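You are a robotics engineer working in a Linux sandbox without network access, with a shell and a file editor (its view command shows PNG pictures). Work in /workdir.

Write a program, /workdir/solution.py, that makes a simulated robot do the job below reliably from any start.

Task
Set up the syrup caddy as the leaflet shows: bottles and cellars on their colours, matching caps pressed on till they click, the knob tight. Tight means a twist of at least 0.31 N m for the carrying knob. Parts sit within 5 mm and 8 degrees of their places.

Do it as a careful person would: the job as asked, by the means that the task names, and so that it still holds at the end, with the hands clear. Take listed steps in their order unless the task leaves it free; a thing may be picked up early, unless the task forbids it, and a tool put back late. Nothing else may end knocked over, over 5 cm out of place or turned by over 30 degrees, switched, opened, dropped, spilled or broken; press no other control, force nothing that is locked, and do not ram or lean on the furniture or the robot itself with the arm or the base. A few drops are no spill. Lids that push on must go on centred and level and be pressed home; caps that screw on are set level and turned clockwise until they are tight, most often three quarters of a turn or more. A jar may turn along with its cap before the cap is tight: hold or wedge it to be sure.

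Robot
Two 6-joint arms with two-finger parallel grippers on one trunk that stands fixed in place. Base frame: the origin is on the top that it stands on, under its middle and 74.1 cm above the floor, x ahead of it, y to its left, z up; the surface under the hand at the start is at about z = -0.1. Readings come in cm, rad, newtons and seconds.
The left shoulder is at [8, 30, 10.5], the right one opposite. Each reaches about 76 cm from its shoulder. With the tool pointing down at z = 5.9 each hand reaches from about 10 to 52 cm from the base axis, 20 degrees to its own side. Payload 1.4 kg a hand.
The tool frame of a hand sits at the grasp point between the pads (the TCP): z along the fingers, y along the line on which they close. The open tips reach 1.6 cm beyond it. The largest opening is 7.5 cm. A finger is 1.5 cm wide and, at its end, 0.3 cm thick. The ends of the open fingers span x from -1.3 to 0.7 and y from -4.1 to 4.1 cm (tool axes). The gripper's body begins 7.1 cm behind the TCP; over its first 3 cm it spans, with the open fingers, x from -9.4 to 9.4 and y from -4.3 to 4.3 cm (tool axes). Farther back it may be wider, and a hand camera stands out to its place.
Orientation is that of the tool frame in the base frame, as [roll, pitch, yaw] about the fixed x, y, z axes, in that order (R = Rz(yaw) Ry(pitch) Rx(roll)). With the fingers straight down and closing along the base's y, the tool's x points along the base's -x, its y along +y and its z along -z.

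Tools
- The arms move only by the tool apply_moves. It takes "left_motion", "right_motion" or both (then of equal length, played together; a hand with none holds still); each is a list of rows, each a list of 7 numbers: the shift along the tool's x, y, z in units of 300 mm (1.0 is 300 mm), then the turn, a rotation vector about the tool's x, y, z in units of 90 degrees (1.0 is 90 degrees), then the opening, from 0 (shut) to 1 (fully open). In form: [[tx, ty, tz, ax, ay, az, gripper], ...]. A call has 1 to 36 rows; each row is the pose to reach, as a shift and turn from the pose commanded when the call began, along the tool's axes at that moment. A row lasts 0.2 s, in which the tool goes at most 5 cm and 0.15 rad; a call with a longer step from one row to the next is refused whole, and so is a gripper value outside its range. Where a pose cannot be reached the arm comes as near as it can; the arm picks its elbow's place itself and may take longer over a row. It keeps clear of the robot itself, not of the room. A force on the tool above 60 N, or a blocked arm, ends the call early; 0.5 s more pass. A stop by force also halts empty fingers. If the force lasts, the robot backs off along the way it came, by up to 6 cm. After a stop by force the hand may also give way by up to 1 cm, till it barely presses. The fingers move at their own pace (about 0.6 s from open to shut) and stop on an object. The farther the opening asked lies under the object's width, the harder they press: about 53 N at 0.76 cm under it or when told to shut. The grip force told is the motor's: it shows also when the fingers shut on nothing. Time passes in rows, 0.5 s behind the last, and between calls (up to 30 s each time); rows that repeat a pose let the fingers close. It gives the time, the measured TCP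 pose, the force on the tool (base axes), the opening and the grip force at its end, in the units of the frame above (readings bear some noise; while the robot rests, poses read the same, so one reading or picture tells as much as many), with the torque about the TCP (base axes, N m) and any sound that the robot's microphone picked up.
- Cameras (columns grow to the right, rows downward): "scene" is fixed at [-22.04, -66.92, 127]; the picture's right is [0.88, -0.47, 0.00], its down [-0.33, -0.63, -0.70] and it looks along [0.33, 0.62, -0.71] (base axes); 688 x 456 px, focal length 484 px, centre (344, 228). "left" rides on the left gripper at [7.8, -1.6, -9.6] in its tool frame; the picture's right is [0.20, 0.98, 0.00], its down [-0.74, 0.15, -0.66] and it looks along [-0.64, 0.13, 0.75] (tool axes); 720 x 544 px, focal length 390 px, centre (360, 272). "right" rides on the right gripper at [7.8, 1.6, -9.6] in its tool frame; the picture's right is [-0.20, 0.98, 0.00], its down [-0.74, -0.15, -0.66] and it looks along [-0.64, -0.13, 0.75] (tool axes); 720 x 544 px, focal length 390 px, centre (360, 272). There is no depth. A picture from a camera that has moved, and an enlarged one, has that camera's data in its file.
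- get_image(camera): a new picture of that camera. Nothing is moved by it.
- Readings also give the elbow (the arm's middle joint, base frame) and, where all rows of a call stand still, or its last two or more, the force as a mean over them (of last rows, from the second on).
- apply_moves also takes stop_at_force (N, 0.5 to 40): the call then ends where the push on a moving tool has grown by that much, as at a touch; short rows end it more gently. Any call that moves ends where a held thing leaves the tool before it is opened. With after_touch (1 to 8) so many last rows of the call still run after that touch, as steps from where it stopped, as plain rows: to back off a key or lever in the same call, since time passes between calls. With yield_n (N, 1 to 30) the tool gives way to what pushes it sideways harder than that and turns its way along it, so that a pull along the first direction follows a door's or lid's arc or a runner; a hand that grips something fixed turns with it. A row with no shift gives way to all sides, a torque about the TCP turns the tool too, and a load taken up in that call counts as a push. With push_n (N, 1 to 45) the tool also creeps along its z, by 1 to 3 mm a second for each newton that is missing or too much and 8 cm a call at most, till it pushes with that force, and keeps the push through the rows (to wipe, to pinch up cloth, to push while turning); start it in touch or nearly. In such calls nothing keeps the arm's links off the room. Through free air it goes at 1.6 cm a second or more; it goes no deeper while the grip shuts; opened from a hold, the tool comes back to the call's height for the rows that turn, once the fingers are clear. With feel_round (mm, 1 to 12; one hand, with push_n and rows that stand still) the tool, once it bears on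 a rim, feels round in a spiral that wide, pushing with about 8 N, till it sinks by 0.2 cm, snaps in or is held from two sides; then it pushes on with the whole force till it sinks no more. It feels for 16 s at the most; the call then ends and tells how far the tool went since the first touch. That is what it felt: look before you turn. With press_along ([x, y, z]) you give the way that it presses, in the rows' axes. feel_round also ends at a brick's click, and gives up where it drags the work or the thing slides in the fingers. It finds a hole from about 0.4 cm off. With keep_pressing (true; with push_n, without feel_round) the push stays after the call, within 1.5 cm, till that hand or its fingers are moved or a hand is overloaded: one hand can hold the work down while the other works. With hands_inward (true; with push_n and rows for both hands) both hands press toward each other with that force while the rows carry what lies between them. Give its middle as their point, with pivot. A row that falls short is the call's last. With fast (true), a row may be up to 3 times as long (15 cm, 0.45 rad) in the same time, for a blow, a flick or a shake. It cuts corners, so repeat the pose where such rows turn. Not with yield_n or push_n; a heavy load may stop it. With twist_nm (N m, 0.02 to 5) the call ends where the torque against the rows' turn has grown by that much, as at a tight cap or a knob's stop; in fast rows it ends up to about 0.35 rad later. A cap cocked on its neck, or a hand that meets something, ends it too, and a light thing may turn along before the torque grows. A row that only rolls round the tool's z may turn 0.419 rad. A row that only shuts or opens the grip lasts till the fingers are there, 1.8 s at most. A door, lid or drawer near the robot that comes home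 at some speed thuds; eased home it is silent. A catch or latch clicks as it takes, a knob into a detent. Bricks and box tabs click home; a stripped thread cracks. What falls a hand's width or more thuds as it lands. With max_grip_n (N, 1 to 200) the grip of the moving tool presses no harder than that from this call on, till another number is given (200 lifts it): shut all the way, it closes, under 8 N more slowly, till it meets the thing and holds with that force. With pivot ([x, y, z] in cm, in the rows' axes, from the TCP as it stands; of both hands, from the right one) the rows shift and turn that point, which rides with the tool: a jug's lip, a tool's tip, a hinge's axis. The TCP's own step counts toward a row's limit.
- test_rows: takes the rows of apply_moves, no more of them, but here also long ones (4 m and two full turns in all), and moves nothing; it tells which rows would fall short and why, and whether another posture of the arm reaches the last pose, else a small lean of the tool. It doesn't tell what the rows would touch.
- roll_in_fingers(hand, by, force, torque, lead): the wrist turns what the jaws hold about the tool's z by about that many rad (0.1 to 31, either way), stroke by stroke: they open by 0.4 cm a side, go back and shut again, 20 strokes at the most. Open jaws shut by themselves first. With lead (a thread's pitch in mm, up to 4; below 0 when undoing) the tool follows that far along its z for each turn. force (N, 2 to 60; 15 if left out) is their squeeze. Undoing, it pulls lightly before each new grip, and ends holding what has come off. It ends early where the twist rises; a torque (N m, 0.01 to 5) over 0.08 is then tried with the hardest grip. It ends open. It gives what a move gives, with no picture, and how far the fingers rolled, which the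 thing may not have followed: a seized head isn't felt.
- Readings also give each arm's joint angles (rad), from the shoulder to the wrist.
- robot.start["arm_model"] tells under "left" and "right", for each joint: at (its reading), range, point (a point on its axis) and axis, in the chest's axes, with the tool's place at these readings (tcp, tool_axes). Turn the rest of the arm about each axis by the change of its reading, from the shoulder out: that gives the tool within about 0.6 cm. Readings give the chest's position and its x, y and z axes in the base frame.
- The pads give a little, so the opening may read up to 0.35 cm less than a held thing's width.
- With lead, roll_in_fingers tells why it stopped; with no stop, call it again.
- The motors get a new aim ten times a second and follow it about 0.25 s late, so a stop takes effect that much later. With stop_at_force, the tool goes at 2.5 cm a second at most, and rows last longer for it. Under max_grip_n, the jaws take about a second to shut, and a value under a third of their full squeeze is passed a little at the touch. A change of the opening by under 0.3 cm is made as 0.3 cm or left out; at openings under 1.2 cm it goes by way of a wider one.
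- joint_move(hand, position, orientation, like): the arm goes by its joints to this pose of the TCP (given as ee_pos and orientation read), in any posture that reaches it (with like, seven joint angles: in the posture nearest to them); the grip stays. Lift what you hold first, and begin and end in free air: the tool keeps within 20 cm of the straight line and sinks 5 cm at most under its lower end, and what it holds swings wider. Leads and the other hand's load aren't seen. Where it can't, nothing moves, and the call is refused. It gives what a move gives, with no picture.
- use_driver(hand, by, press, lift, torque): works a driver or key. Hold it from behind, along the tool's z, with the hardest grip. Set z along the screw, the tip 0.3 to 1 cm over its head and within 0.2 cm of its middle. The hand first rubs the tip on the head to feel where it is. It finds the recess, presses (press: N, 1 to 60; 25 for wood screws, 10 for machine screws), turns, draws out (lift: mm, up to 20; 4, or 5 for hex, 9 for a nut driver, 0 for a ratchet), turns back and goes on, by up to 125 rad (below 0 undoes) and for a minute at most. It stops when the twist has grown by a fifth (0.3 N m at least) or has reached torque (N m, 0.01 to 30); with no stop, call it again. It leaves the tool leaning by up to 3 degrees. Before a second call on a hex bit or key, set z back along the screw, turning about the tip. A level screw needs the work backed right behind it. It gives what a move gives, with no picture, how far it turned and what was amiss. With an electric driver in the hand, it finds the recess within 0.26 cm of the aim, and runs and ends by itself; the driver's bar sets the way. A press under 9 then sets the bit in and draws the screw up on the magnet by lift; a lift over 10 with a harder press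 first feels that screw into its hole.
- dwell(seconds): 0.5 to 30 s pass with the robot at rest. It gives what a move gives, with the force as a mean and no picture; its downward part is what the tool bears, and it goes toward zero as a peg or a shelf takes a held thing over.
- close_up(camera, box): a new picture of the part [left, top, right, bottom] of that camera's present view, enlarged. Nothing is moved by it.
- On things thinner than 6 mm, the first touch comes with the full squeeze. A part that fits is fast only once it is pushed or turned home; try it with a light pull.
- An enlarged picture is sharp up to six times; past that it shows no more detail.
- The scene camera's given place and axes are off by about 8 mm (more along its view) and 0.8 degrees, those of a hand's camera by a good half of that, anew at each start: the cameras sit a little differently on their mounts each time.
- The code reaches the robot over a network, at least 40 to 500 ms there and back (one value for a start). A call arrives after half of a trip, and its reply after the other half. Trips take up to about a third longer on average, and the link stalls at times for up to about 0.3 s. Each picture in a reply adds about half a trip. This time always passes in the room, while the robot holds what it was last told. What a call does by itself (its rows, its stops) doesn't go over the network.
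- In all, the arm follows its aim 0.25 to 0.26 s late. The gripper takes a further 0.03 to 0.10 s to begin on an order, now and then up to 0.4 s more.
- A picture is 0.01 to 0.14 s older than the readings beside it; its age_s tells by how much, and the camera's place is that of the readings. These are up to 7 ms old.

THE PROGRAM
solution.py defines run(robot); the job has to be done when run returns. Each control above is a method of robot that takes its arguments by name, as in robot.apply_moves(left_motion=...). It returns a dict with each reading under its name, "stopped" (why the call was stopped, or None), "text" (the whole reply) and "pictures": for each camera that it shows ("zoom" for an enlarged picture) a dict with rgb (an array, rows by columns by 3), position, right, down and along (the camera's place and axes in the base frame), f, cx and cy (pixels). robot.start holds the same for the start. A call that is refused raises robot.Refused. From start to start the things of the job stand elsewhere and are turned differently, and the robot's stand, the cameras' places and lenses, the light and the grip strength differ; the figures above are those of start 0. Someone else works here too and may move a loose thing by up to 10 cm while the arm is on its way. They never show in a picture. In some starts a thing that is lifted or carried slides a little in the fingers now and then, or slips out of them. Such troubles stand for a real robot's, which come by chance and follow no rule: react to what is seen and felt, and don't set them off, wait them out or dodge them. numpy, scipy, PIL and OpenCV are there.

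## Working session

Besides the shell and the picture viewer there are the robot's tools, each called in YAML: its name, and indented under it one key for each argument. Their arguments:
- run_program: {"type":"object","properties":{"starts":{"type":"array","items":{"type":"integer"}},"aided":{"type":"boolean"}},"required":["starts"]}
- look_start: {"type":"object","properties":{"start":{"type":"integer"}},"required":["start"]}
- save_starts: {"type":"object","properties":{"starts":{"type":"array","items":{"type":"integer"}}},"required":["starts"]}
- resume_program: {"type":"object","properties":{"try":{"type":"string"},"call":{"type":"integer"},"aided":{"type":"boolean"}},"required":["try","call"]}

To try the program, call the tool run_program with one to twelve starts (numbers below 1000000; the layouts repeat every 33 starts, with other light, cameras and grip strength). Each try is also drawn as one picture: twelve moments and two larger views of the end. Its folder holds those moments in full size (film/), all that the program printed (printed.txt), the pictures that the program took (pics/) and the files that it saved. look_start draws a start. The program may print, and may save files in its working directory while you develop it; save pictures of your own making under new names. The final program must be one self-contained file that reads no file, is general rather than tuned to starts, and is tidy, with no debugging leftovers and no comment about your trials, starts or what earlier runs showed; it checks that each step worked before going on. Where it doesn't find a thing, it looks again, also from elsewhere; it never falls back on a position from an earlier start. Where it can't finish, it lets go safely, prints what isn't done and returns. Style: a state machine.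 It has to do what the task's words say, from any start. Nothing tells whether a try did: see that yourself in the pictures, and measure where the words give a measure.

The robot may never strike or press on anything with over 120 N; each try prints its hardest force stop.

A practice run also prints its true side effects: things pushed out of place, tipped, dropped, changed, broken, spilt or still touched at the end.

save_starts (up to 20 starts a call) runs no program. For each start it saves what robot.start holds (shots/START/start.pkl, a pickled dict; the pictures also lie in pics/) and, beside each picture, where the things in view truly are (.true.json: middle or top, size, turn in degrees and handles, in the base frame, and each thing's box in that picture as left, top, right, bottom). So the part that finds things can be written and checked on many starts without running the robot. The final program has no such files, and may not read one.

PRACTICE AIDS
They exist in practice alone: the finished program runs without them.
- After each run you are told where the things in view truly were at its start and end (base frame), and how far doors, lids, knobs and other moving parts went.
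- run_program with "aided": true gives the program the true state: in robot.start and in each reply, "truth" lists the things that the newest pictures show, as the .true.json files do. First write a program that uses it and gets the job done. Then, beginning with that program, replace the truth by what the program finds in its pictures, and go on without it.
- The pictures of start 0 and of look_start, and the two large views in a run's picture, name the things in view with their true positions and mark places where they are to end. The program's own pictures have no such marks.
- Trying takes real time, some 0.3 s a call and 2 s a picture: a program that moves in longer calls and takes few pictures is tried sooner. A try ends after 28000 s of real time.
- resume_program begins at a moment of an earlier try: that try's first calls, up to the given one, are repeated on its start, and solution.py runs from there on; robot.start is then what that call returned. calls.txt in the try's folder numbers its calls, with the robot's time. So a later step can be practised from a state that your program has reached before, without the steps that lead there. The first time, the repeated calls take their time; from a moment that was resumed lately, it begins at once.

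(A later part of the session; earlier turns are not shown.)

View /workdir/runs/062_start25/film.png

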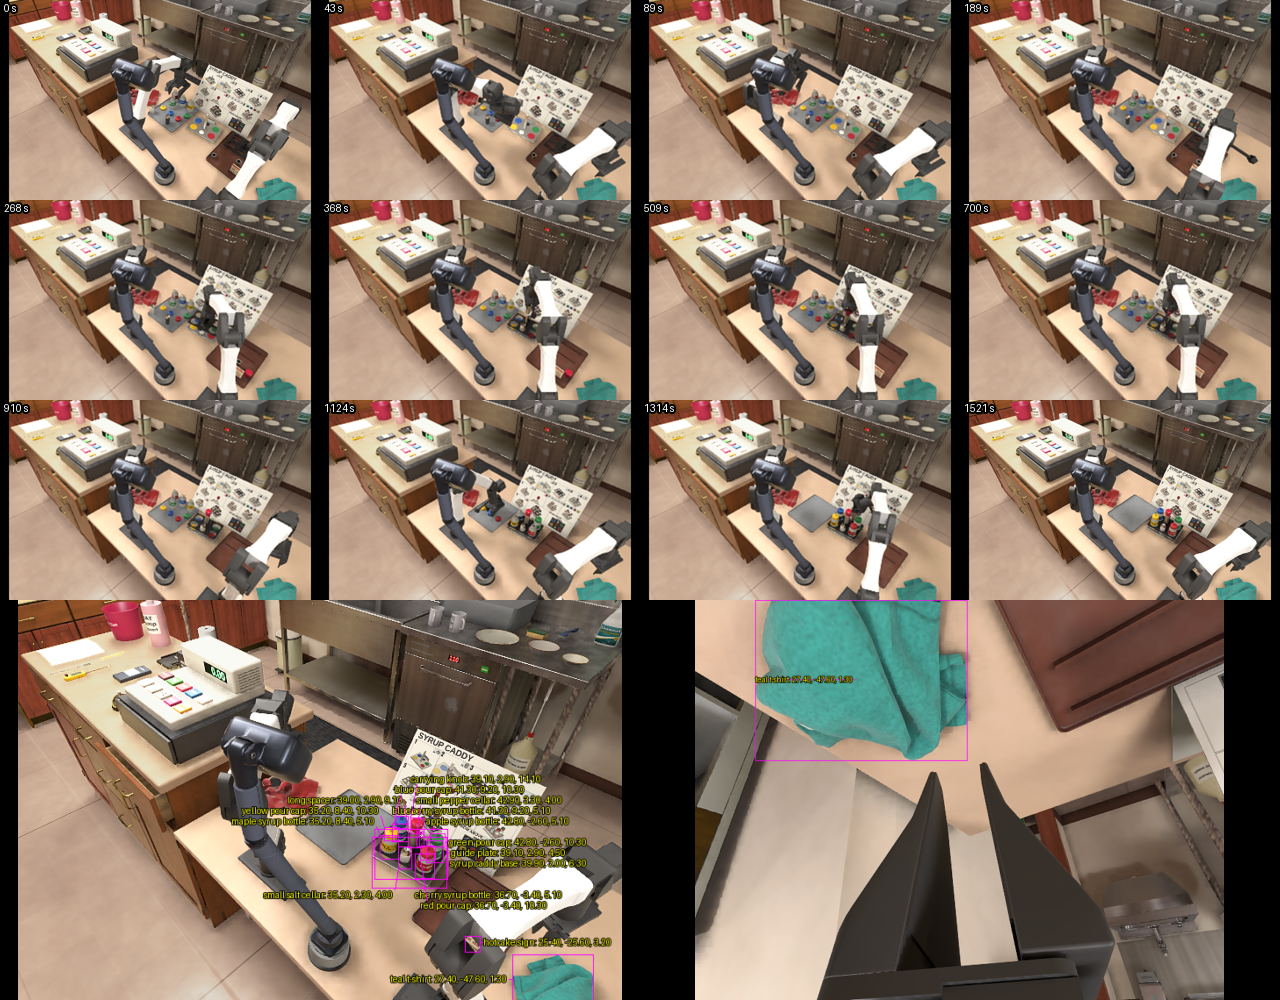

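```bash
cd /workdir; ls runs/062_start25 runs/062_start25/film; tail -n 200 runs/062_start25/calls.txt | cut -c1-160 | head -210; ls runs/062_start25/pics | tail -n 100 | grep png | tr '\n' ' '
```

```text
runs/062_start25:
calls.txt
film
film.png
pics
printed.txt
solution.py

runs/062_start25/film:
00_0s.png
01_43s.png
02_89s.png
03_189s.png
04_268s.png
05_368s.png
06_509s.png
07_700s.png
08_910s.png
09_1124s.png
10_1314s.png
11_1521s.png
585 1134.0 s apply_moves
586 1134.2 s get_image
587 1136.2 s apply_moves
588 1137.9 s apply_moves
589 1139.4 s apply_moves
590 1141.0 s apply_moves
591 1142.2 s apply_moves
592 1143.5 s apply_moves
593 1145.6 s apply_moves
594 1147.0 s apply_moves
595 1148.2 s apply_moves
596 1149.7 s apply_moves
597 1149.8 s get_image
598 1155.2 s apply_moves
599 1155.4 s get_image
600 1157.6 s apply_moves
601 1157.7 s get_image
602 1159.5 s apply_moves
603 1161.0 s apply_moves
604 1162.9 s apply_moves
605 1165.0 s apply_moves
606 1170.7 s apply_moves
607 1170.9 s get_image
608 1173.3 s apply_moves
609 1174.8 s apply_moves
610 1175.0 s get_image
611 1177.1 s apply_moves
612 1178.6 s apply_moves
613 1180.1 s apply_moves
614 1181.9 s apply_moves
615 1183.0 s apply_moves
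616 1184.2 s apply_moves
617 1186.8 s apply_moves
618 1188.7 s apply_moves
619 1190.7 s apply_moves
620 1191.8 s apply_moves
621 1193.3 s apply_moves
622 1193.5 s get_image
623 1200.4 s apply_moves
624 1200.5 s get_image
625 1202.7 s apply_moves
626 1202.9 s get_image
627 1204.7 s apply_moves
628 1206.2 s apply_moves
629 1207.6 s apply_moves
630 1209.5 s apply_moves
631 1211.6 s apply_moves
632 1214.8 s apply_moves
633 1215.0 s get_image
634 1217.4 s apply_moves
635 1218.8 s apply_moves
636 1219.0 s get_image
637 1221.4 s apply_moves
638 1222.9 s apply_moves
639 1224.4 s apply_moves
640 1226.1 s apply_moves
641 1227.2 s apply_moves
642 1228.4 s apply_moves
643 1230.5 s apply_moves
644 1232.0 s apply_moves
645 1233.0 s apply_moves
646 1234.5 s apply_moves
647 1234.7 s get_image
648 1240.0 s apply_moves
649 1244.5 s apply_moves
650 1244.7 s get_image
651 1246.4 s apply_moves
652 1246.5 s get_image
653 1248.4 s apply_moves
654 1250.3 s apply_moves
655 1252.2 s apply_moves
656 1256.7 s apply_moves
657 1256.9 s get_image
658 1258.8 s apply_moves
659 1264.1 s apply_moves
660 1266.0 s apply_moves
661 1267.0 s apply_moves
662 1268.3 s apply_moves
663 1269.8 s apply_moves
664 1269.9 s get_image
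665 1271.9 s apply_moves
666 1272.0 s get_image
667 1273.8 s apply_moves
668 1275.3 s apply_moves
669 1277.2 s apply_moves
670 1278.9 s apply_moves
671 1283.2 s apply_moves
672 1283.3 s get_image
673 1285.7 s apply_moves
674 1287.2 s apply_moves
675 1287.3 s get_image
676 1290.6 s apply_moves
677 1292.1 s apply_moves
678 1293.5 s apply_moves
679 1295.2 s apply_moves
680 1296.9 s apply_moves
681 1298.4 s apply_moves
682 1299.8 s apply_moves
683 1301.5 s apply_moves
684 1303.1 s apply_moves
685 1304.6 s apply_moves
686 1306.0 s apply_moves
687 1307.7 s apply_moves
688 1309.4 s apply_moves
689 1311.1 s apply_moves
690 1312.6 s apply_moves
691 1314.3 s apply_moves
692 1315.8 s apply_moves
693 1317.2 s apply_moves
694 1318.7 s apply_moves
695 1320.4 s apply_moves
696 1321.9 s apply_moves
697 1323.3 s apply_moves
698 1324.8 s apply_moves
699 1326.5 s apply_moves
700 1328.2 s apply_moves
701 1329.9 s apply_moves
702 1331.4 s apply_moves
703 1333.1 s apply_moves
704 1334.6 s apply_moves
705 1336.0 s apply_moves
706 1337.6 s apply_moves
707 1339.3 s apply_moves
708 1341.0 s apply_moves
709 1342.5 s apply_moves
710 1344.0 s apply_moves
711 1345.7 s apply_moves
712 1347.3 s apply_moves
713 1349.0 s apply_moves
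714 1350.5 s apply_moves
715 1352.2 s apply_moves
716 1353.7 s apply_moves
717 1355.2 s apply_moves
718 1356.9 s apply_moves
719 1358.6 s apply_moves
720 1360.2 s apply_moves
721 1361.8 s apply_moves
722 1363.6 s apply_moves
723 1365.3 s apply_moves
724 1366.8 s apply_moves
725 1368.3 s apply_moves
726 1370.0 s apply_moves
727 1371.7 s apply_moves
728 1373.2 s apply_moves
729 1374.8 s apply_moves
730 1376.5 s apply_moves
731 1378.2 s apply_moves
732 1386.6 s apply_moves
733 1390.4 s apply_moves
734 1390.6 s get_image
735 1396.2 s apply_moves
736 1397.1 s apply_moves
737 1397.3 s get_image
738 1401.0 s apply_moves
739 1401.2 s get_image
740 1416.5 s apply_moves
741 1419.2 s apply_moves
742 1424.5 s apply_moves
743 1424.6 s get_image
744 1427.0 s apply_moves
745 1428.5 s apply_moves
746 1428.7 s get_image
747 1430.5 s apply_moves
748 1434.9 s apply_moves
749 1436.7 s apply_moves
750 1437.8 s apply_moves
751 1439.1 s apply_moves
752 1443.6 s apply_moves
753 1443.8 s get_image
754 1448.9 s apply_moves
755 1449.0 s get_image
756 1452.5 s apply_moves
757 1452.7 s get_image
758 1456.8 s apply_moves
759 1457.0 s get_image
760 1462.4 s apply_moves
761 1463.9 s apply_moves
762 1464.1 s get_image
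763 1468.8 s apply_moves
764 1469.0 s get_image
765 1474.5 s apply_moves
766 1474.7 s get_image
767 1480.3 s apply_moves
768 1481.4 s apply_moves
769 1481.6 s get_image
770 1486.3 s apply_moves
771 1486.5 s get_image
772 1491.5 s apply_moves
773 1491.6 s get_image
774 1497.1 s apply_moves
775 1497.3 s get_image
776 1501.5 s apply_moves
777 1501.7 s get_image
778 1506.0 s apply_moves
779 1506.2 s get_image
780 1511.7 s apply_moves
781 1511.9 s get_image
782 1516.0 s apply_moves
783 1516.2 s get_image
784 1520.5 s apply_moves
590_left.png 593_left.png 602_left.png 604_left.png 606_left.png 612_left.png 615_left.png 626_left.png 628_left.png 630_left.png 637_left.png 639_left.png 650_left.png 652_left.png 654_left.png 660_left.png 663_left.png 676_left.png 678_left.png 680_left.png 687_left.png 690_left.png 701_left.png 704_right.png 706_right.png 712_right.png 719_right.png 721_right.png 727_right.png 730_right.png 791_left.png 794_left.png 796_left.png 800_right.png 803_right.png 810_right.png 812_right.png 814_right.png 816_right.png 820_right.png 822_right.png 824_right.png 827_right.png 829_right.png 831_right.png 833_right.png 835_right.png 837_right.png 839_right.png 841_right.png 
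```

```bash
cd /workdir/dev; wc -l p*.py; cat p7_job.py
```

```text
   192 p0_geom.py
   293 p1_shapes.py
   175 p2_vision.py
   206 p3_calib.py
   443 p4_scene.py
   140 p5_arm.py
   467 p6_plan.py
   574 p7_job.py
  2490 total
from p6_plan import *  # DEV


# ----------------------------------------------------------------- the job

class Job:
    """A state machine: each state is a method that returns the next state."""

    GRIP, HARDEST = 30.0, 200.0     # limits of the grip, N
    PATIENCE = 9                    # setbacks that one part may cause
    TABLE = np.array([(x, y, 4.5) for x in np.arange(10, 60, 3) for y in np.arange(-60, 57, 3)])

    def __init__(self, robot):
        self.robot, self.scene = robot, Scene(robot.start)
        self.arms = [Arm(robot, hand, self.scene.calibration.models[hand]) for hand in HANDS]
        self.planner = Planner(self.scene, self.arms, robot.start)
        self.calibrated = []                    # the arms whose errors are known
        self.shots = []                         # shots of the table that have yet to be searched
        self.step, self.grasp = None, None
        self.spot = None                        # where the part in hand can be set down
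        self.target = None                      # the tool's pose with that part seated
        self.idle_twists = [0.08]               # what the twist reads while the knob turns freely
        self.setbacks = collections.Counter()

    def work(self, state):
        while state:
            checkpoint(self, state.__name__)  # DEV
            if STOP in (state.__name__, self.step and self.step.name): return  # DEV
            try:
                state = state()
            except (Trouble, self.robot.Refused) as trouble:
                print("%s: %s" % (state.__name__, trouble))
                trace("TROUBLE", state.__name__, trouble, self.step and true_of(self.step.name))  # DEV
                self.setbacks[self.step] += 1
                if self.grasp and (self.setbacks[self.step] > 1 or not isinstance(trouble, Moved)):
                    self.planner.failed[self.step.name].append(self.grasp)
                state = self.recover if self.setbacks[self.step] < self.PATIENCE + 3 else self.report

    @property
    def thing(self):
        return self.scene.things[self.step.name]

    @property
    def arm(self):
        return self.grasp.arm

    def seat(self, step):
        return self.scene.things[step.mate].pose @ step.seat

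    def sits(self, step, higher=0.0):
        """Whether a part is on its seat, or at most so much higher."""
        offset = inverse(self.seat(step)) @ self.scene.things[step.name].pose
        miss = offset[:3, 3] - UP * np.clip(offset[2, 3], 0, higher)
        return np.linalg.norm(miss) < 0.45 and lean_of(offset) < 7 * DEG

    def undone(self):
        parts = [(step, self.scene.things[step.name]) for step in STEPS]
        return [step for step, thing in parts if not thing.placed or step.finish and not thing.fastened]

    def take_turn(self, arm):
        """Give the room to this arm."""
        for other in self.arms:
            if other is not arm or arm.astray:
                self.planner.park(other)
        return arm

    # ----- finding things

    def begin(self):
        """Raise the hands over all that stands on the table, and draw them back."""
        for arm in self.arms:
            raised = shift(*arm.chain.foot) @ turn(2, arm.aim[0]) @ shift(25, 0, 23) @ hand_turn(0, 25 * DEG)
            posture = arm.chain.solve(raised)
            arm.move([posture, posture * (0, 1, 1, 1, 1, 1)], 4.0)
            arm.restate_aim()
            self.planner.park(arm)
        return self.calibrate

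    def scan(self, arm, centre, width, shots):
        """One more shot of the table round a point, of the part that the shots have shown least."""
        weights = np.exp(-0.5 * (((self.TABLE[:, :2] - centre) / width) ** 2).sum(1))
        for shot in shots:
            weights *= 1 - 0.6 * self.planner.sight(arm, shot.camera()[None], self.TABLE, 27)[0]
        wanted = weights > 0.02 * weights.max()
        return self.planner.look(self.take_turn(arm), self.TABLE[wanted], weights[wanted], 27, shots[-3:])

    def view(self, arm, thing, pose, distance, earlier):
        """A shot of a thing at this pose (of the sign, a shot of its face), from another side than the earlier ones."""
        points = apply(pose, np.vstack(thing.shape.edges)[::3, :3])
        normal = pose[:3, 1] if thing.name == "sign" else UP
        return self.planner.look(self.take_turn(arm), points, np.ones(len(points)), distance, earlier, normal)

    def views(self, thing, pose, distance):
        """Such shots from three sides."""
        shots = []
        for _ in range(3):
            shots.append(self.view(self.scout(pose[:2, 3]), thing, pose, distance, shots))
            self.scene.observe(shots[-1])
        return shots

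    def calibrate(self):
        """An arm finds the caddy's base and views it from several sides, which shows the arm's errors."""
        caddy, arm = self.scene.caddy, self.arms[len(self.calibrated)]
        shots, sighted = [], 0
        while sighted < 5:
            if len(shots) > 14:
                raise Trouble("the caddy's base was not found")
            if caddy.mark and (sighted == len(shots) or len(shots) % 2):
                shots.append(self.view(arm, caddy, caddy.pose, 26, shots))
            else:
                shots.append(self.scan(arm, caddy.pose[:2, 3] if caddy.mark else (30, 0), (8, 11), shots))
            sighted += self.scene.sight_caddy(shots[-1])
        tray = []
        for _ in range(5):
            tray.append(self.scan(arm, caddy.pose[:2, 3] + (7, 25 * np.sign(arm.chain.foot[1])), (10, 8), tray))
        self.shots += shots + tray
        self.calibrated.append(arm)
        return self.survey if self.calibrated == self.arms else self.calibrate

    def scout(self, centre):
        """The arm that is best placed to look at a point: a near one, with an empty hand."""
        return min(self.arms, key=lambda arm: np.linalg.norm(arm.chain.foot[:2] - centre) + 45 * bool(arm.load))

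    def look_round(self, centre, width):
        for _ in range(3):
            self.shots.append(self.scan(self.scout(centre), centre, width, self.shots))
            self.scene.observe(self.shots[-1])

    def haunt(self, thing, afield):
        """Where to look for a thing: where it was last, or else where the others of its tray have stood."""
        if thing.last_seen is not None and not afield:
            return tuple(thing.last_seen[:2, 3])
        company = [other.pose[:2, 3] for other in self.scene.resting() if other.rim == thing.rim]
        return tuple(np.mean(self.planner.footprints.get(thing.rim) or company or [self.scene.caddy.pose[:2, 3]], 0))

    def search_seats(self):
        """A part that got lost on its way may have fallen onto its seat, or be caught above it."""
        for step in STEPS:
            thing, mate = self.scene.things[step.name], self.scene.things[step.mate]
            if thing in self.scene.missing() and thing.last_seen is not None and mate.placed:
                self.scene.find_over(thing, self.seat(step), step.mouth, self.shots)
                thing.placed = bool(thing.mark) and self.sits(step, (step.mouth - 0.1) * bool(step.finish))
                thing.fastened = thing.fastened and (not thing.mark or self.sits(step))

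    def search_fallen(self, thing, radius):
        """A part may have toppled: look closely at what seems to be it. Or it may have been caught on the caddy."""
        scene, centre = self.scene, self.haunt(thing, False)
        poses = scene.toppled_poses(thing, self.shots, centre, radius)
        if poses:
            scene.confirm(thing, poses, self.views(thing, poses[0], 19))
        if not thing.mark and not scene.adrift and np.linalg.norm(scene.caddy.pose[:2, 3] - centre) < radius:
            shots = self.views(scene.caddy, shift(z=4) @ scene.caddy.pose, 24)
            scene.confirm(thing, scene.caught_poses(thing, shots), shots)

    def search(self):
        """Search the shots for all that is not known; look again, and farther afield, for the rest."""
        scene = self.scene
        for shot in self.shots:
            if not shot.sightings:
                scene.observe(shot)
        for radius, width in ((0, 6), (14, 9), (20, 13), (30, 20), (30, None)):
            if self.shots and scene.adrift:
                scene.find_assembly(self.shots)
            if self.shots:
                scene.search_table(scene.missing(), self.shots)
            if self.shots and not scene.adrift:
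                self.search_seats()
            for thing in scene.missing():
                if thing.last_seen is not None or radius >= 20:
                    self.search_fallen(thing, radius)
            centres = {self.haunt(thing, radius == 20) for thing in scene.missing()}
            centres |= {tuple(scene.caddy.pose[:2, 3])} if scene.adrift else set()
            if not centres or width is None:
                break
            for centre in centres:
                self.look_round(centre, width)
        self.shots = []
        for thing in scene.things.values():  # DEV
            if thing.last_seen is not None or not self.step: trace("  at", thing.name, thing.mark and np.r_[thing.pose[:3, 3], yaw_of(thing.pose) / DEG], true_of(thing.name))  # DEV
        self.planner.fence()
        if scene.adrift:
            raise Trouble("the caddy was not found again")

    def survey(self):
        self.search()
        if self.step and self.step not in self.undone():
            return self.check
        return self.carrying() if self.grasp and self.arm.load else self.next_step

    # ----- moving a part to its seat

    def next_step(self):
        """Keep to the leaflet's order; among parts of one kind, take the one that has caused the least trouble."""
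        kinds = itertools.groupby(self.undone(), key=lambda step: step.name.split()[-1])
        self.step, self.grasp = next((min(steps, key=self.setbacks.__getitem__) for _, steps in kinds), None), None
        return self.pick if self.step else self.finish

    def holds(self):
        """Whether the fingers are on the part. One that is carried may have slid to where it is narrower."""
        least = max(self.grasp.width - (0.8 if self.arm.load else 0.4), 0.12)
        return least < self.arm.width() < self.grasp.width + 0.2

    def aim_at_part(self):
        """Look at the part to be taken and, in the first tries, at all round it; gives its pose."""
        shot = self.arm.shoot()
        fits = self.scene.observe(shot, [self.thing] if self.setbacks[self.step] > 2 else None)
        trace("hover", self.thing in fits and (fits[self.thing].seen, float(fits[self.thing].quality)), small_vector(shot.slip))  # DEV
        if not self.scene.review(fits, self.thing):
            raise Moved("things are not where they were")
        return shot.correction() @ self.thing.pose

    def pick(self):
        """Look at the part from above, take it and lift it."""
        thing = self.thing
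        if not thing.mark:
            raise Trouble("the %s was not found" % thing.name)
        grasp = self.grasp = self.planner.plan(self.step, thing)
        trace("grasp", grasp.note, grasp.relay is not None and grasp.relay[:2, 3])  # DEV
        arm = self.take_turn(grasp.arm)
        arm.opening = grasp.width + SLACK
        T = thing.pose @ grasp.taking
        heights = np.linspace(max(grasp.clear, 13 - T[2, 3]), grasp.clear, 8)
        postures = arm.model.joints_for(shift(z=heights) @ T)
        k = np.argmax(np.r_[arm.model.room(postures[:-1]) > 0.03, True])
        self.planner.travel(arm, postures[k])
        pose, height = self.aim_at_part(), heights[k]
        if height > grasp.clear + 1.5:
            arm.move(arm.line(pose @ grasp.taking, height, grasp.clear), 1.5)
            pose, height = self.aim_at_part(), grasp.clear
        T = pose @ grasp.taking
        arm.move(arm.line(T, height, 0), 1.5)
        arm.settle(T, PAD, 0.2, 2)
        arm.news = ""
        arm.grip(grasp.width, self.GRIP)
        trace("gripped", arm.width(), grasp.width, arm.reply[arm.hand + "_grasp_force"], arm.miss(T, PAD))  # DEV
        if not self.holds():
            thing.lose(pose)
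            raise Trouble("the fingers did not get the %s" % thing.name)
        if thing.placed:
            self.target = shift(z=self.seat(self.step)[2, 3] - thing.pose[2, 3]) @ T
            return self.fastening()
        thing.mark, thing.held = None, True
        centred = shift(y=-apply(inverse(arm.tool()) @ T, PAD)[1])
        arm.load, arm.load_pose = thing, centred @ inverse(arm.tool()) @ pose
        self.spot = pose if grasp.relay is None else grasp.relay @ grasp.setting @ inverse(grasp.taking)
        stop = self.planner.rise(arm, 11, 2.0)
        if stop:
            raise Trouble(stop)
        return self.carrying()

    def carrying(self):
        return self.line_up if self.grasp.relay is None else self.set_down

    def aim_at_seat(self):
        """Look at the part in the fingers and at its seat; gives the tool's pose with the part seated."""
        arm, thing = self.arm, self.thing
        shot = arm.shoot()
        fit = self.scene.find_load(shot, thing, arm.load_pose)
        if not self.holds() or fit and fit.quality < 0.25:
            raise Trouble("the %s does not sit in the fingers as it should" % thing.name)
        if fit:
            arm.load_pose = arm.model.eye() @ fit.pose
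        in_view = inverse(arm.model.eye()) @ arm.load_pose
        if not self.scene.review(self.scene.follow(shot, [(thing.shape, in_view, 0.1)])):
            raise Moved("the caddy is not where it was")
        arm.load_pose = arm.model.eye() @ in_view
        return shot.correction() @ self.seated_tool()

    def seated_tool(self):
        """The tool's pose with the part seated. If the arm can no longer take it, the part has to be taken anew."""
        arm, grasp = self.arm, self.grasp
        T = self.seat(self.step) @ grasp.setting @ inverse(grasp.taking) @ inverse(arm.load_pose)
        if arm.model.room(arm.line(T, self.step.mouth + HOVER, grasp.slide)).min() < -0.015:
            grasp.relay = self.spot
            raise Trouble("the %s cannot reach its seat as it is held" % self.step.name)
        return T

    def line_up(self):
        """Carry the part over its seat and bring it in line by sight."""
        arm, hover = self.arm, shift(z=self.step.mouth + HOVER)
        self.take_turn(arm)
        self.planner.travel(arm, arm.model.joints_for(hover @ self.seated_tool()))
        self.target = self.aim_at_seat()
        arm.settle(hover @ self.target, arm.load_pose[:3, 3], 0.1, 2)
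        self.target = self.aim_at_seat()
        return self.insert

    def passes(self, T, point):
        """Lower the part at this pose, deeper if that leaves doubt; whether this point of it gets through the gate."""
        arm, gate, lag = self.arm, self.step.gate, self.arm.lag()
        before = arm.miss(T, point)  # DEV
        arm.move(arm.line(T, gate + 0.35, gate - 0.6) + lag, 0.25)
        trace("peck", (T - self.target)[:2, 3], before - UP * gate, arm.miss(T, point) - UP * gate, arm.force())  # DEV
        depth = gate - arm.miss(T, point)[2]
        if depth < -0.4:
            raise Trouble("the %s comes down on something" % self.step.name)
        if gate < 2 or not 0.2 < depth < 0.5:
            return depth > 0.3
        arm.move(arm.line(T, gate - 0.6, gate - 1.1) + lag, 0.25)
        trace("deeper", depth, gate - arm.miss(T, point)[2], arm.force())  # DEV
        return gate - arm.miss(T, point)[2] > depth + 0.25

    def dab(self, seated, point):
        """Dab the part down lightly, along a spiral if need be, till this point of it has passed the gate.

        Gives the shift on the level at which it did, and by how much the joints trail their aim there."""
        arm, step = self.arm, self.step
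        for k in range(8 + 6 * min(self.setbacks[step], 3)):
            aside = shift(*0.8 * step.play * np.sqrt(k) * np.array([np.cos(2.4 * k), np.sin(2.4 * k)]))
            T = aside @ seated
            arm.settle(shift(z=step.gate + 0.35) @ T, point, step.play / 2, 3)
            if self.passes(T, point):
                return aside, arm.aim - arm.model.joints_for(shift(z=step.gate - 0.6) @ T)
        raise Trouble("the %s does not go in" % step.name)

    def corner_first(self):
        """Put one corner of the sign into the slot, slide it to the slot's end and stand the sign upright there."""
        arm, step, half_width = self.arm, self.step, self.thing.shape.high[0]

        def leaning(side, lean, inward):
            corner = self.target @ arm.load_pose @ shift(x=side * half_width)
            return corner @ shift(x=-side * inward) @ turn(1, side * lean) @ inverse(corner) @ self.target

        def ease(side):
            q = arm.line(leaning(side, SIGN_LEAN, 0.0), step.gate + 1, step.gate - 0.6)
            return min(self.planner.clearance(arm, q, self.grasp.width).min(), 20 * arm.model.room(q).min())

        side = max((-1, 1), key=ease)
        trace("corner", side, ease(1), ease(-1))  # DEV
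        aside, lag = self.dab(leaning(side, SIGN_LEAN, 0.5), apply(arm.load_pose, (side * half_width, 0, 0)))
        poses = leaning(side, SIGN_LEAN * np.array([1, 0.5, 0, 0]), np.array([-0.45, -0.45, -0.45, 0]))
        arm.move(arm.model.joints_for(shift(z=step.gate - 0.6) @ aside @ poses) + lag, 0.4)
        trace("stood", arm.miss(self.target, arm.load_pose[:3, 3]) - UP * step.gate, arm.force())  # DEV
        return aside, lag

    def seek_spot(self, foot, lag):
        """The plate has play on the post: keep to the side of its hole that is nearest to the spot on the base.

        Gives the height that the part has got down to, and by how much the joints trail their aim there."""
        arm, step = self.arm, self.step
        to_spot = (self.scene.caddy.pose @ step.seat - self.seat(step))[:2, 3]
        trace("to spot", to_spot)  # DEV
        if step.mate != "guide plate" or np.linalg.norm(to_spot) < 0.12:
            return step.gate - 0.6, lag
        self.target = shift(*np.clip(to_spot, -0.2, 0.2)) @ self.target
        arm.move(arm.line(self.target, step.gate - 0.6, 0.5) + lag, 0.8)
        arm.settle(shift(z=0.5) @ self.target, foot, 0.06, 2)
        trace("at spot", arm.miss(self.target, foot), arm.force())  # DEV
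        return 0.5, arm.lag()

    def insert(self):
        """Get the part through its gate and lower it."""
        arm, step, foot = self.arm, self.step, self.arm.load_pose[:3, 3]
        aside, lag = self.corner_first() if step.name == "sign" else self.dab(self.target, foot)
        self.target = aside @ self.target
        height, lag = self.seek_spot(foot, lag)
        arm.move(arm.line(self.target, height, self.grasp.slide) + lag, 0.8)
        trace("down", self.grasp.slide, arm.miss(self.target, foot), arm.force())  # DEV
        height = max(arm.miss(self.target, foot)[2], 0.0)
        if height > min(self.grasp.slide + 1.8, step.gate - 0.6) and not step.finish:
            raise Trouble("the %s jams on its way in" % step.name)
        self.thing.rests_at(shift(z=height * bool(step.finish)) @ self.seat(step), 2 * step.play, 2, (0.05, 0.5))
        self.thing.placed, self.thing.fastened, arm.load = True, False, None
        return self.fastening()

    def fastening(self):
        return {"screw": self.screw, "press": self.press, None: self.release}[self.step.finish]

    def arc(self, start, end, height):
        """The joint angles that turn the knob clockwise between two angles, so far over its seat."""
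        axis = shift(*apply(self.target, PAD))
        turns = turn(2, -np.linspace(start, end, 9))
        return self.arm.model.joints_for(shift(z=height) @ axis @ turns @ inverse(axis) @ self.target)

    def slacken(self, height):
        """Stop twisting and pressing the knob; gives the angle that the hand has got to."""
        angle = -yaw_of(self.arm.tool() @ inverse(self.target))
        self.arm.move(self.arc(angle, angle, height), 1.0)
        return angle

    def centre_on_knob(self):
        """The caddy may creep while the knob is turned: keep the axis of the strokes on the knob."""
        shot, knob = self.arm.shoot(), self.thing
        fit = self.scene.match(shot, knob, knob.pose, spread((0.5, 0.5, 0.15), 0.7), 1.0)
        if fit and fit.quality > Scene.GOOD:
            place = apply(shot.camera() @ fit.pose @ self.grasp.taking, PAD)[:2]
            trace("centre", fit.seen, float(fit.quality), place - apply(self.target, PAD)[:2], place - apply(self.arm.tool(), PAD)[:2], (shot.camera() @ fit.pose - knob.pose)[2, 3], true_of("caddy"))  # DEV
            self.target = shift(*place - apply(self.target, PAD)[:2]) @ self.target
            self.scene.unsettle(motion=shift(*place - knob.pose[:2, 3]))
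        else: trace("centre failed", fit and (fit.seen, fit.quality))  # DEV

    def regrip(self, angle, height, look=True):
        """Let go of the knob, turn the hand back from this angle and take hold again with the hardest grip."""
        self.arm.open(self.grasp.width + SLACK)
        self.arm.move(self.arc(angle, 0, height), 4.0)
        if look:
            self.centre_on_knob()
            self.arm.move(self.arc(0, 0, height), 1.0)
        self.arm.grip(self.grasp.width, self.HARDEST)
        if not self.holds():
            self.scene.adrift = True
            raise Trouble("the fingers did not get the knob")

    def twist(self):
        """The twist on the knob, without what the joints' friction adds to it."""
        return self.arm.twist() - np.median(self.idle_twists)

    def screw(self):
        """Run the knob down its thread, stroke by stroke, and feel for the moment when it bears on the spacer."""
        arm, knob = self.arm, self.thing
        height = knob.pose[2, 3] - self.seat(self.step)[2, 3]
        arm.grip(self.grasp.width, self.HARDEST)
        for stroke in range(48):
            angles, push = (np.linspace(0, STROKE, 2), 2.0) if height > 0.22 else (np.linspace(0, STROKE, 5), 5.0)
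            for start, end in zip(angles, angles[1:]):
                arm.move(arm.pressing(self.arc(start, end, height), push), 3.5)
                trace("stroke", self.twist() < 0.17, height, arm.miss(self.target, PAD), arm.twist(), arm.force(), arm.width())  # DEV
                if self.twist() > 0.17:
                    self.regrip(self.slacken(height), height)
                    return self.tighten
                self.idle_twists.append(arm.twist())
            height = max(height - THREAD_PITCH * STROKE / (2 * np.pi), 0.0)
            knob.rests_at(shift(z=height) @ self.seat(self.step), 0.1, 1.5, (0.1, 0.7))
            self.regrip(self.slacken(height), height, look=stroke % 3 == 0)
        raise Trouble("the knob does not get tight")

    def wrench(self, height, push):
        """Turn the knob on in small steps, pressing it down so hard; gives the twist that it took."""
        arm, twists, angles = self.arm, [0.0], np.linspace(0, STROKE, 21)
        for start, end in zip(angles, angles[1:]):
            arm.move(arm.pressing(self.arc(start, end, height), push), 0.5)
            twists.append(self.twist())
            trace("tighten", end / DEG, twists[-1], arm.miss(self.target, PAD), arm.force(), arm.lag()[3:] / DEG, arm.width())  # DEV
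            stalls = len(twists) > 6 and sum(twists[-3:]) < sum(twists[-6:-3]) + 0.15
            slides = arm.miss(self.target, PAD)[2] < height - 0.6 - 0.022 * push
            if np.mean(twists[-2:]) > TIGHT + 0.18 or stalls or slides:
                break
        return np.convolve(twists, (0.5, 0.5)).max()

    def tighten(self):
        """Tighten the knob. If the caddy turns along with it, press the caddy harder onto the table."""
        height, best = self.thing.pose[2, 3] - self.seat(self.step)[2, 3], 0.0
        for push in (13, 25, 37, 3):
            best = max(best, self.wrench(height, push))
            angle = self.slacken(height)
            if best > TIGHT + 0.15:
                break
            self.regrip(angle, height)
            if best < 0.12:
                return self.screw
        self.scene.adrift = True
        if best < TIGHT + 0.07:
            raise Trouble("the knob took only %.2f N m" % best)
        print("The knob is tight: %.2f N m." % best)
        self.thing.fastened = True
        return self.release

    def bear_down(self, T):
        """Press straight down at this pose, harder and harder; True once the cap has clicked."""
        arm, posture = self.arm, self.arm.model.joints_for(T)
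        for force in (12, 20, 27, 34, 42, 49):
            stop = arm.play(arm.rows(arm.pressing([posture], force), 0.5))
            trace("press", force, arm.miss(T, PAD), small_vector(arm.tool() @ inverse(T))[3:] / DEG, arm.force(), arm.width())  # DEV
            if arm.clicked():
                break
            if stop:
                raise Trouble(stop)
        arm.play(arm.rows([posture], 1.0))
        return arm.clicked()

    def press(self):
        """Press the cap home as it is held or, if the pads slide, with the fingertips on its top."""
        arm, cap = self.arm, self.thing
        arm.grip(self.grasp.width, self.HARDEST)
        cap.fastened = self.bear_down(self.target)
        if not cap.fastened:
            on_top = shift(z=1.75 - apply(self.grasp.taking, PAD)[2]) @ self.target @ shift(z=PAD[2] - FINGER[0][0])
            arm.open(self.grasp.width + SLACK)
            arm.move(arm.line(on_top, 0.8, 0.8), 1.0)
            arm.open(2.2)
            arm.settle(shift(z=0.3) @ on_top, PAD, 0.1, 2)
            cap.fastened = self.bear_down(on_top)
            self.planner.rise(arm, 0.8)
        if not cap.fastened:
            cap.placed = self.setbacks[self.step] % 2 == 0  # by turns: press it again, or take it off and start anew
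            raise Trouble("the %s did not click" % cap.name)
        cap.rests_at(self.seat(self.step), 0.1, 1.5, (0.1, 0.7))
        return self.release

    def let_go(self):
        arm = self.arm
        arm.open(self.grasp.width + SLACK)
        over_post = np.linalg.norm((arm.tool() - self.scene.caddy.pose)[:2, 3]) < 2.5
        self.planner.rise(arm, max(self.grasp.clear, POST_TOP + 4.5 - arm.tool()[2, 3] if over_post else 0))

    def release(self):
        self.let_go()
        self.scene.unsettle()
        if self.scene.adrift:
            self.search()
        return self.check

    def check(self):
        """See that the part sits on its seat, from another side if need be. The sign has to show its face."""
        arm = self.arm if self.grasp else self.scout(self.thing.pose[:2, 3])
        thing, shots, qualities = self.thing, [arm.shoot()], []
        while True:
            fits = self.scene.follow(shots[-1])
            offset = inverse(self.seat(self.step)) @ thing.pose  # DEV
            trace("check", thing in fits and (fits[thing].seen, float(fits[thing].quality), len(fits[thing].paint)), offset[:3, 3], lean_of(offset) / DEG, true_of(thing.name), true_of("caddy"))  # DEV
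            if not self.scene.review(fits):
                thing.lose(thing.pose)
                raise Moved("the caddy is not where it was")
            if thing in fits and (thing.name != "sign" or len(fits[thing].paint) >= 3):
                qualities.append(fits[thing].quality)
            shown = qualities and (max(qualities) > Scene.GOOD or len(shots) > 3 and np.median(qualities) > Scene.FAIR)
            if shown and self.sits(self.step):
                return self.next_step
            if len(shots) == 5:
                thing.lose(thing.pose)
                self.shots = shots
                raise Trouble("the %s is not on its seat" % thing.name)
            shots.append(self.view(arm, thing, thing.pose, 16, shots))

    # ----- setbacks and the end

    def set_down(self):
        """Stand the part in the fingers on a free spot."""
        arm, spot = self.take_turn(self.arm), self.spot if self.grasp.relay is None else self.grasp.relay
        spot, T = self.planner.landing(self.grasp, spot, self.spot @ inverse(arm.load_pose))
        self.planner.travel(arm, arm.line(T, 3, 0)[0])
        arm.move(arm.line(T, 3, -0.2), 0.6)
        self.thing.rests_at(spot, 0.5, 3, (0.15, 1.0))
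        self.let_go()
        return self.next_step if self.setbacks[self.step] < self.PATIENCE else self.finish

    def recover(self):
        """Get the hand clear, see whether it still holds its part, and go on from there."""
        weary = self.setbacks[self.step] >= self.PATIENCE
        if self.grasp:
            arm = self.arm
            if arm.load and (arm.dropped() or not self.holds()):
                arm.load.lose(arm.tool() @ arm.load_pose)
                arm.load = None
            if arm.load:
                self.planner.rise(arm, max(POST_TOP + 4.5 - (arm.tool() @ arm.load_pose)[2, 3], 1.0))
            else:
                self.let_go()
                self.grasp = None
        if self.grasp and (weary or self.setbacks[self.step] % 3 == 0):
            return self.set_down
        if weary:
            return self.finish
        self.scene.adrift |= bool(self.grasp) and self.setbacks[self.step] % 3 == 2
        return self.survey if self.calibrated == self.arms else self.calibrate

    def finish(self):
        """Take the hands away."""
        self.grasp = None
        for arm in self.arms:
            self.planner.park(arm)
        return self.report

    def report(self):
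        for step in self.undone():
            state = "is not fastened" if self.scene.things[step.name].placed else "is not in its place"
            print("Not done: the %s %s." % (step.name, state))
        if not self.undone():
            print("The caddy is set up.")


def run(robot):
    job = Job(robot)
    job.work(job.begin)
```

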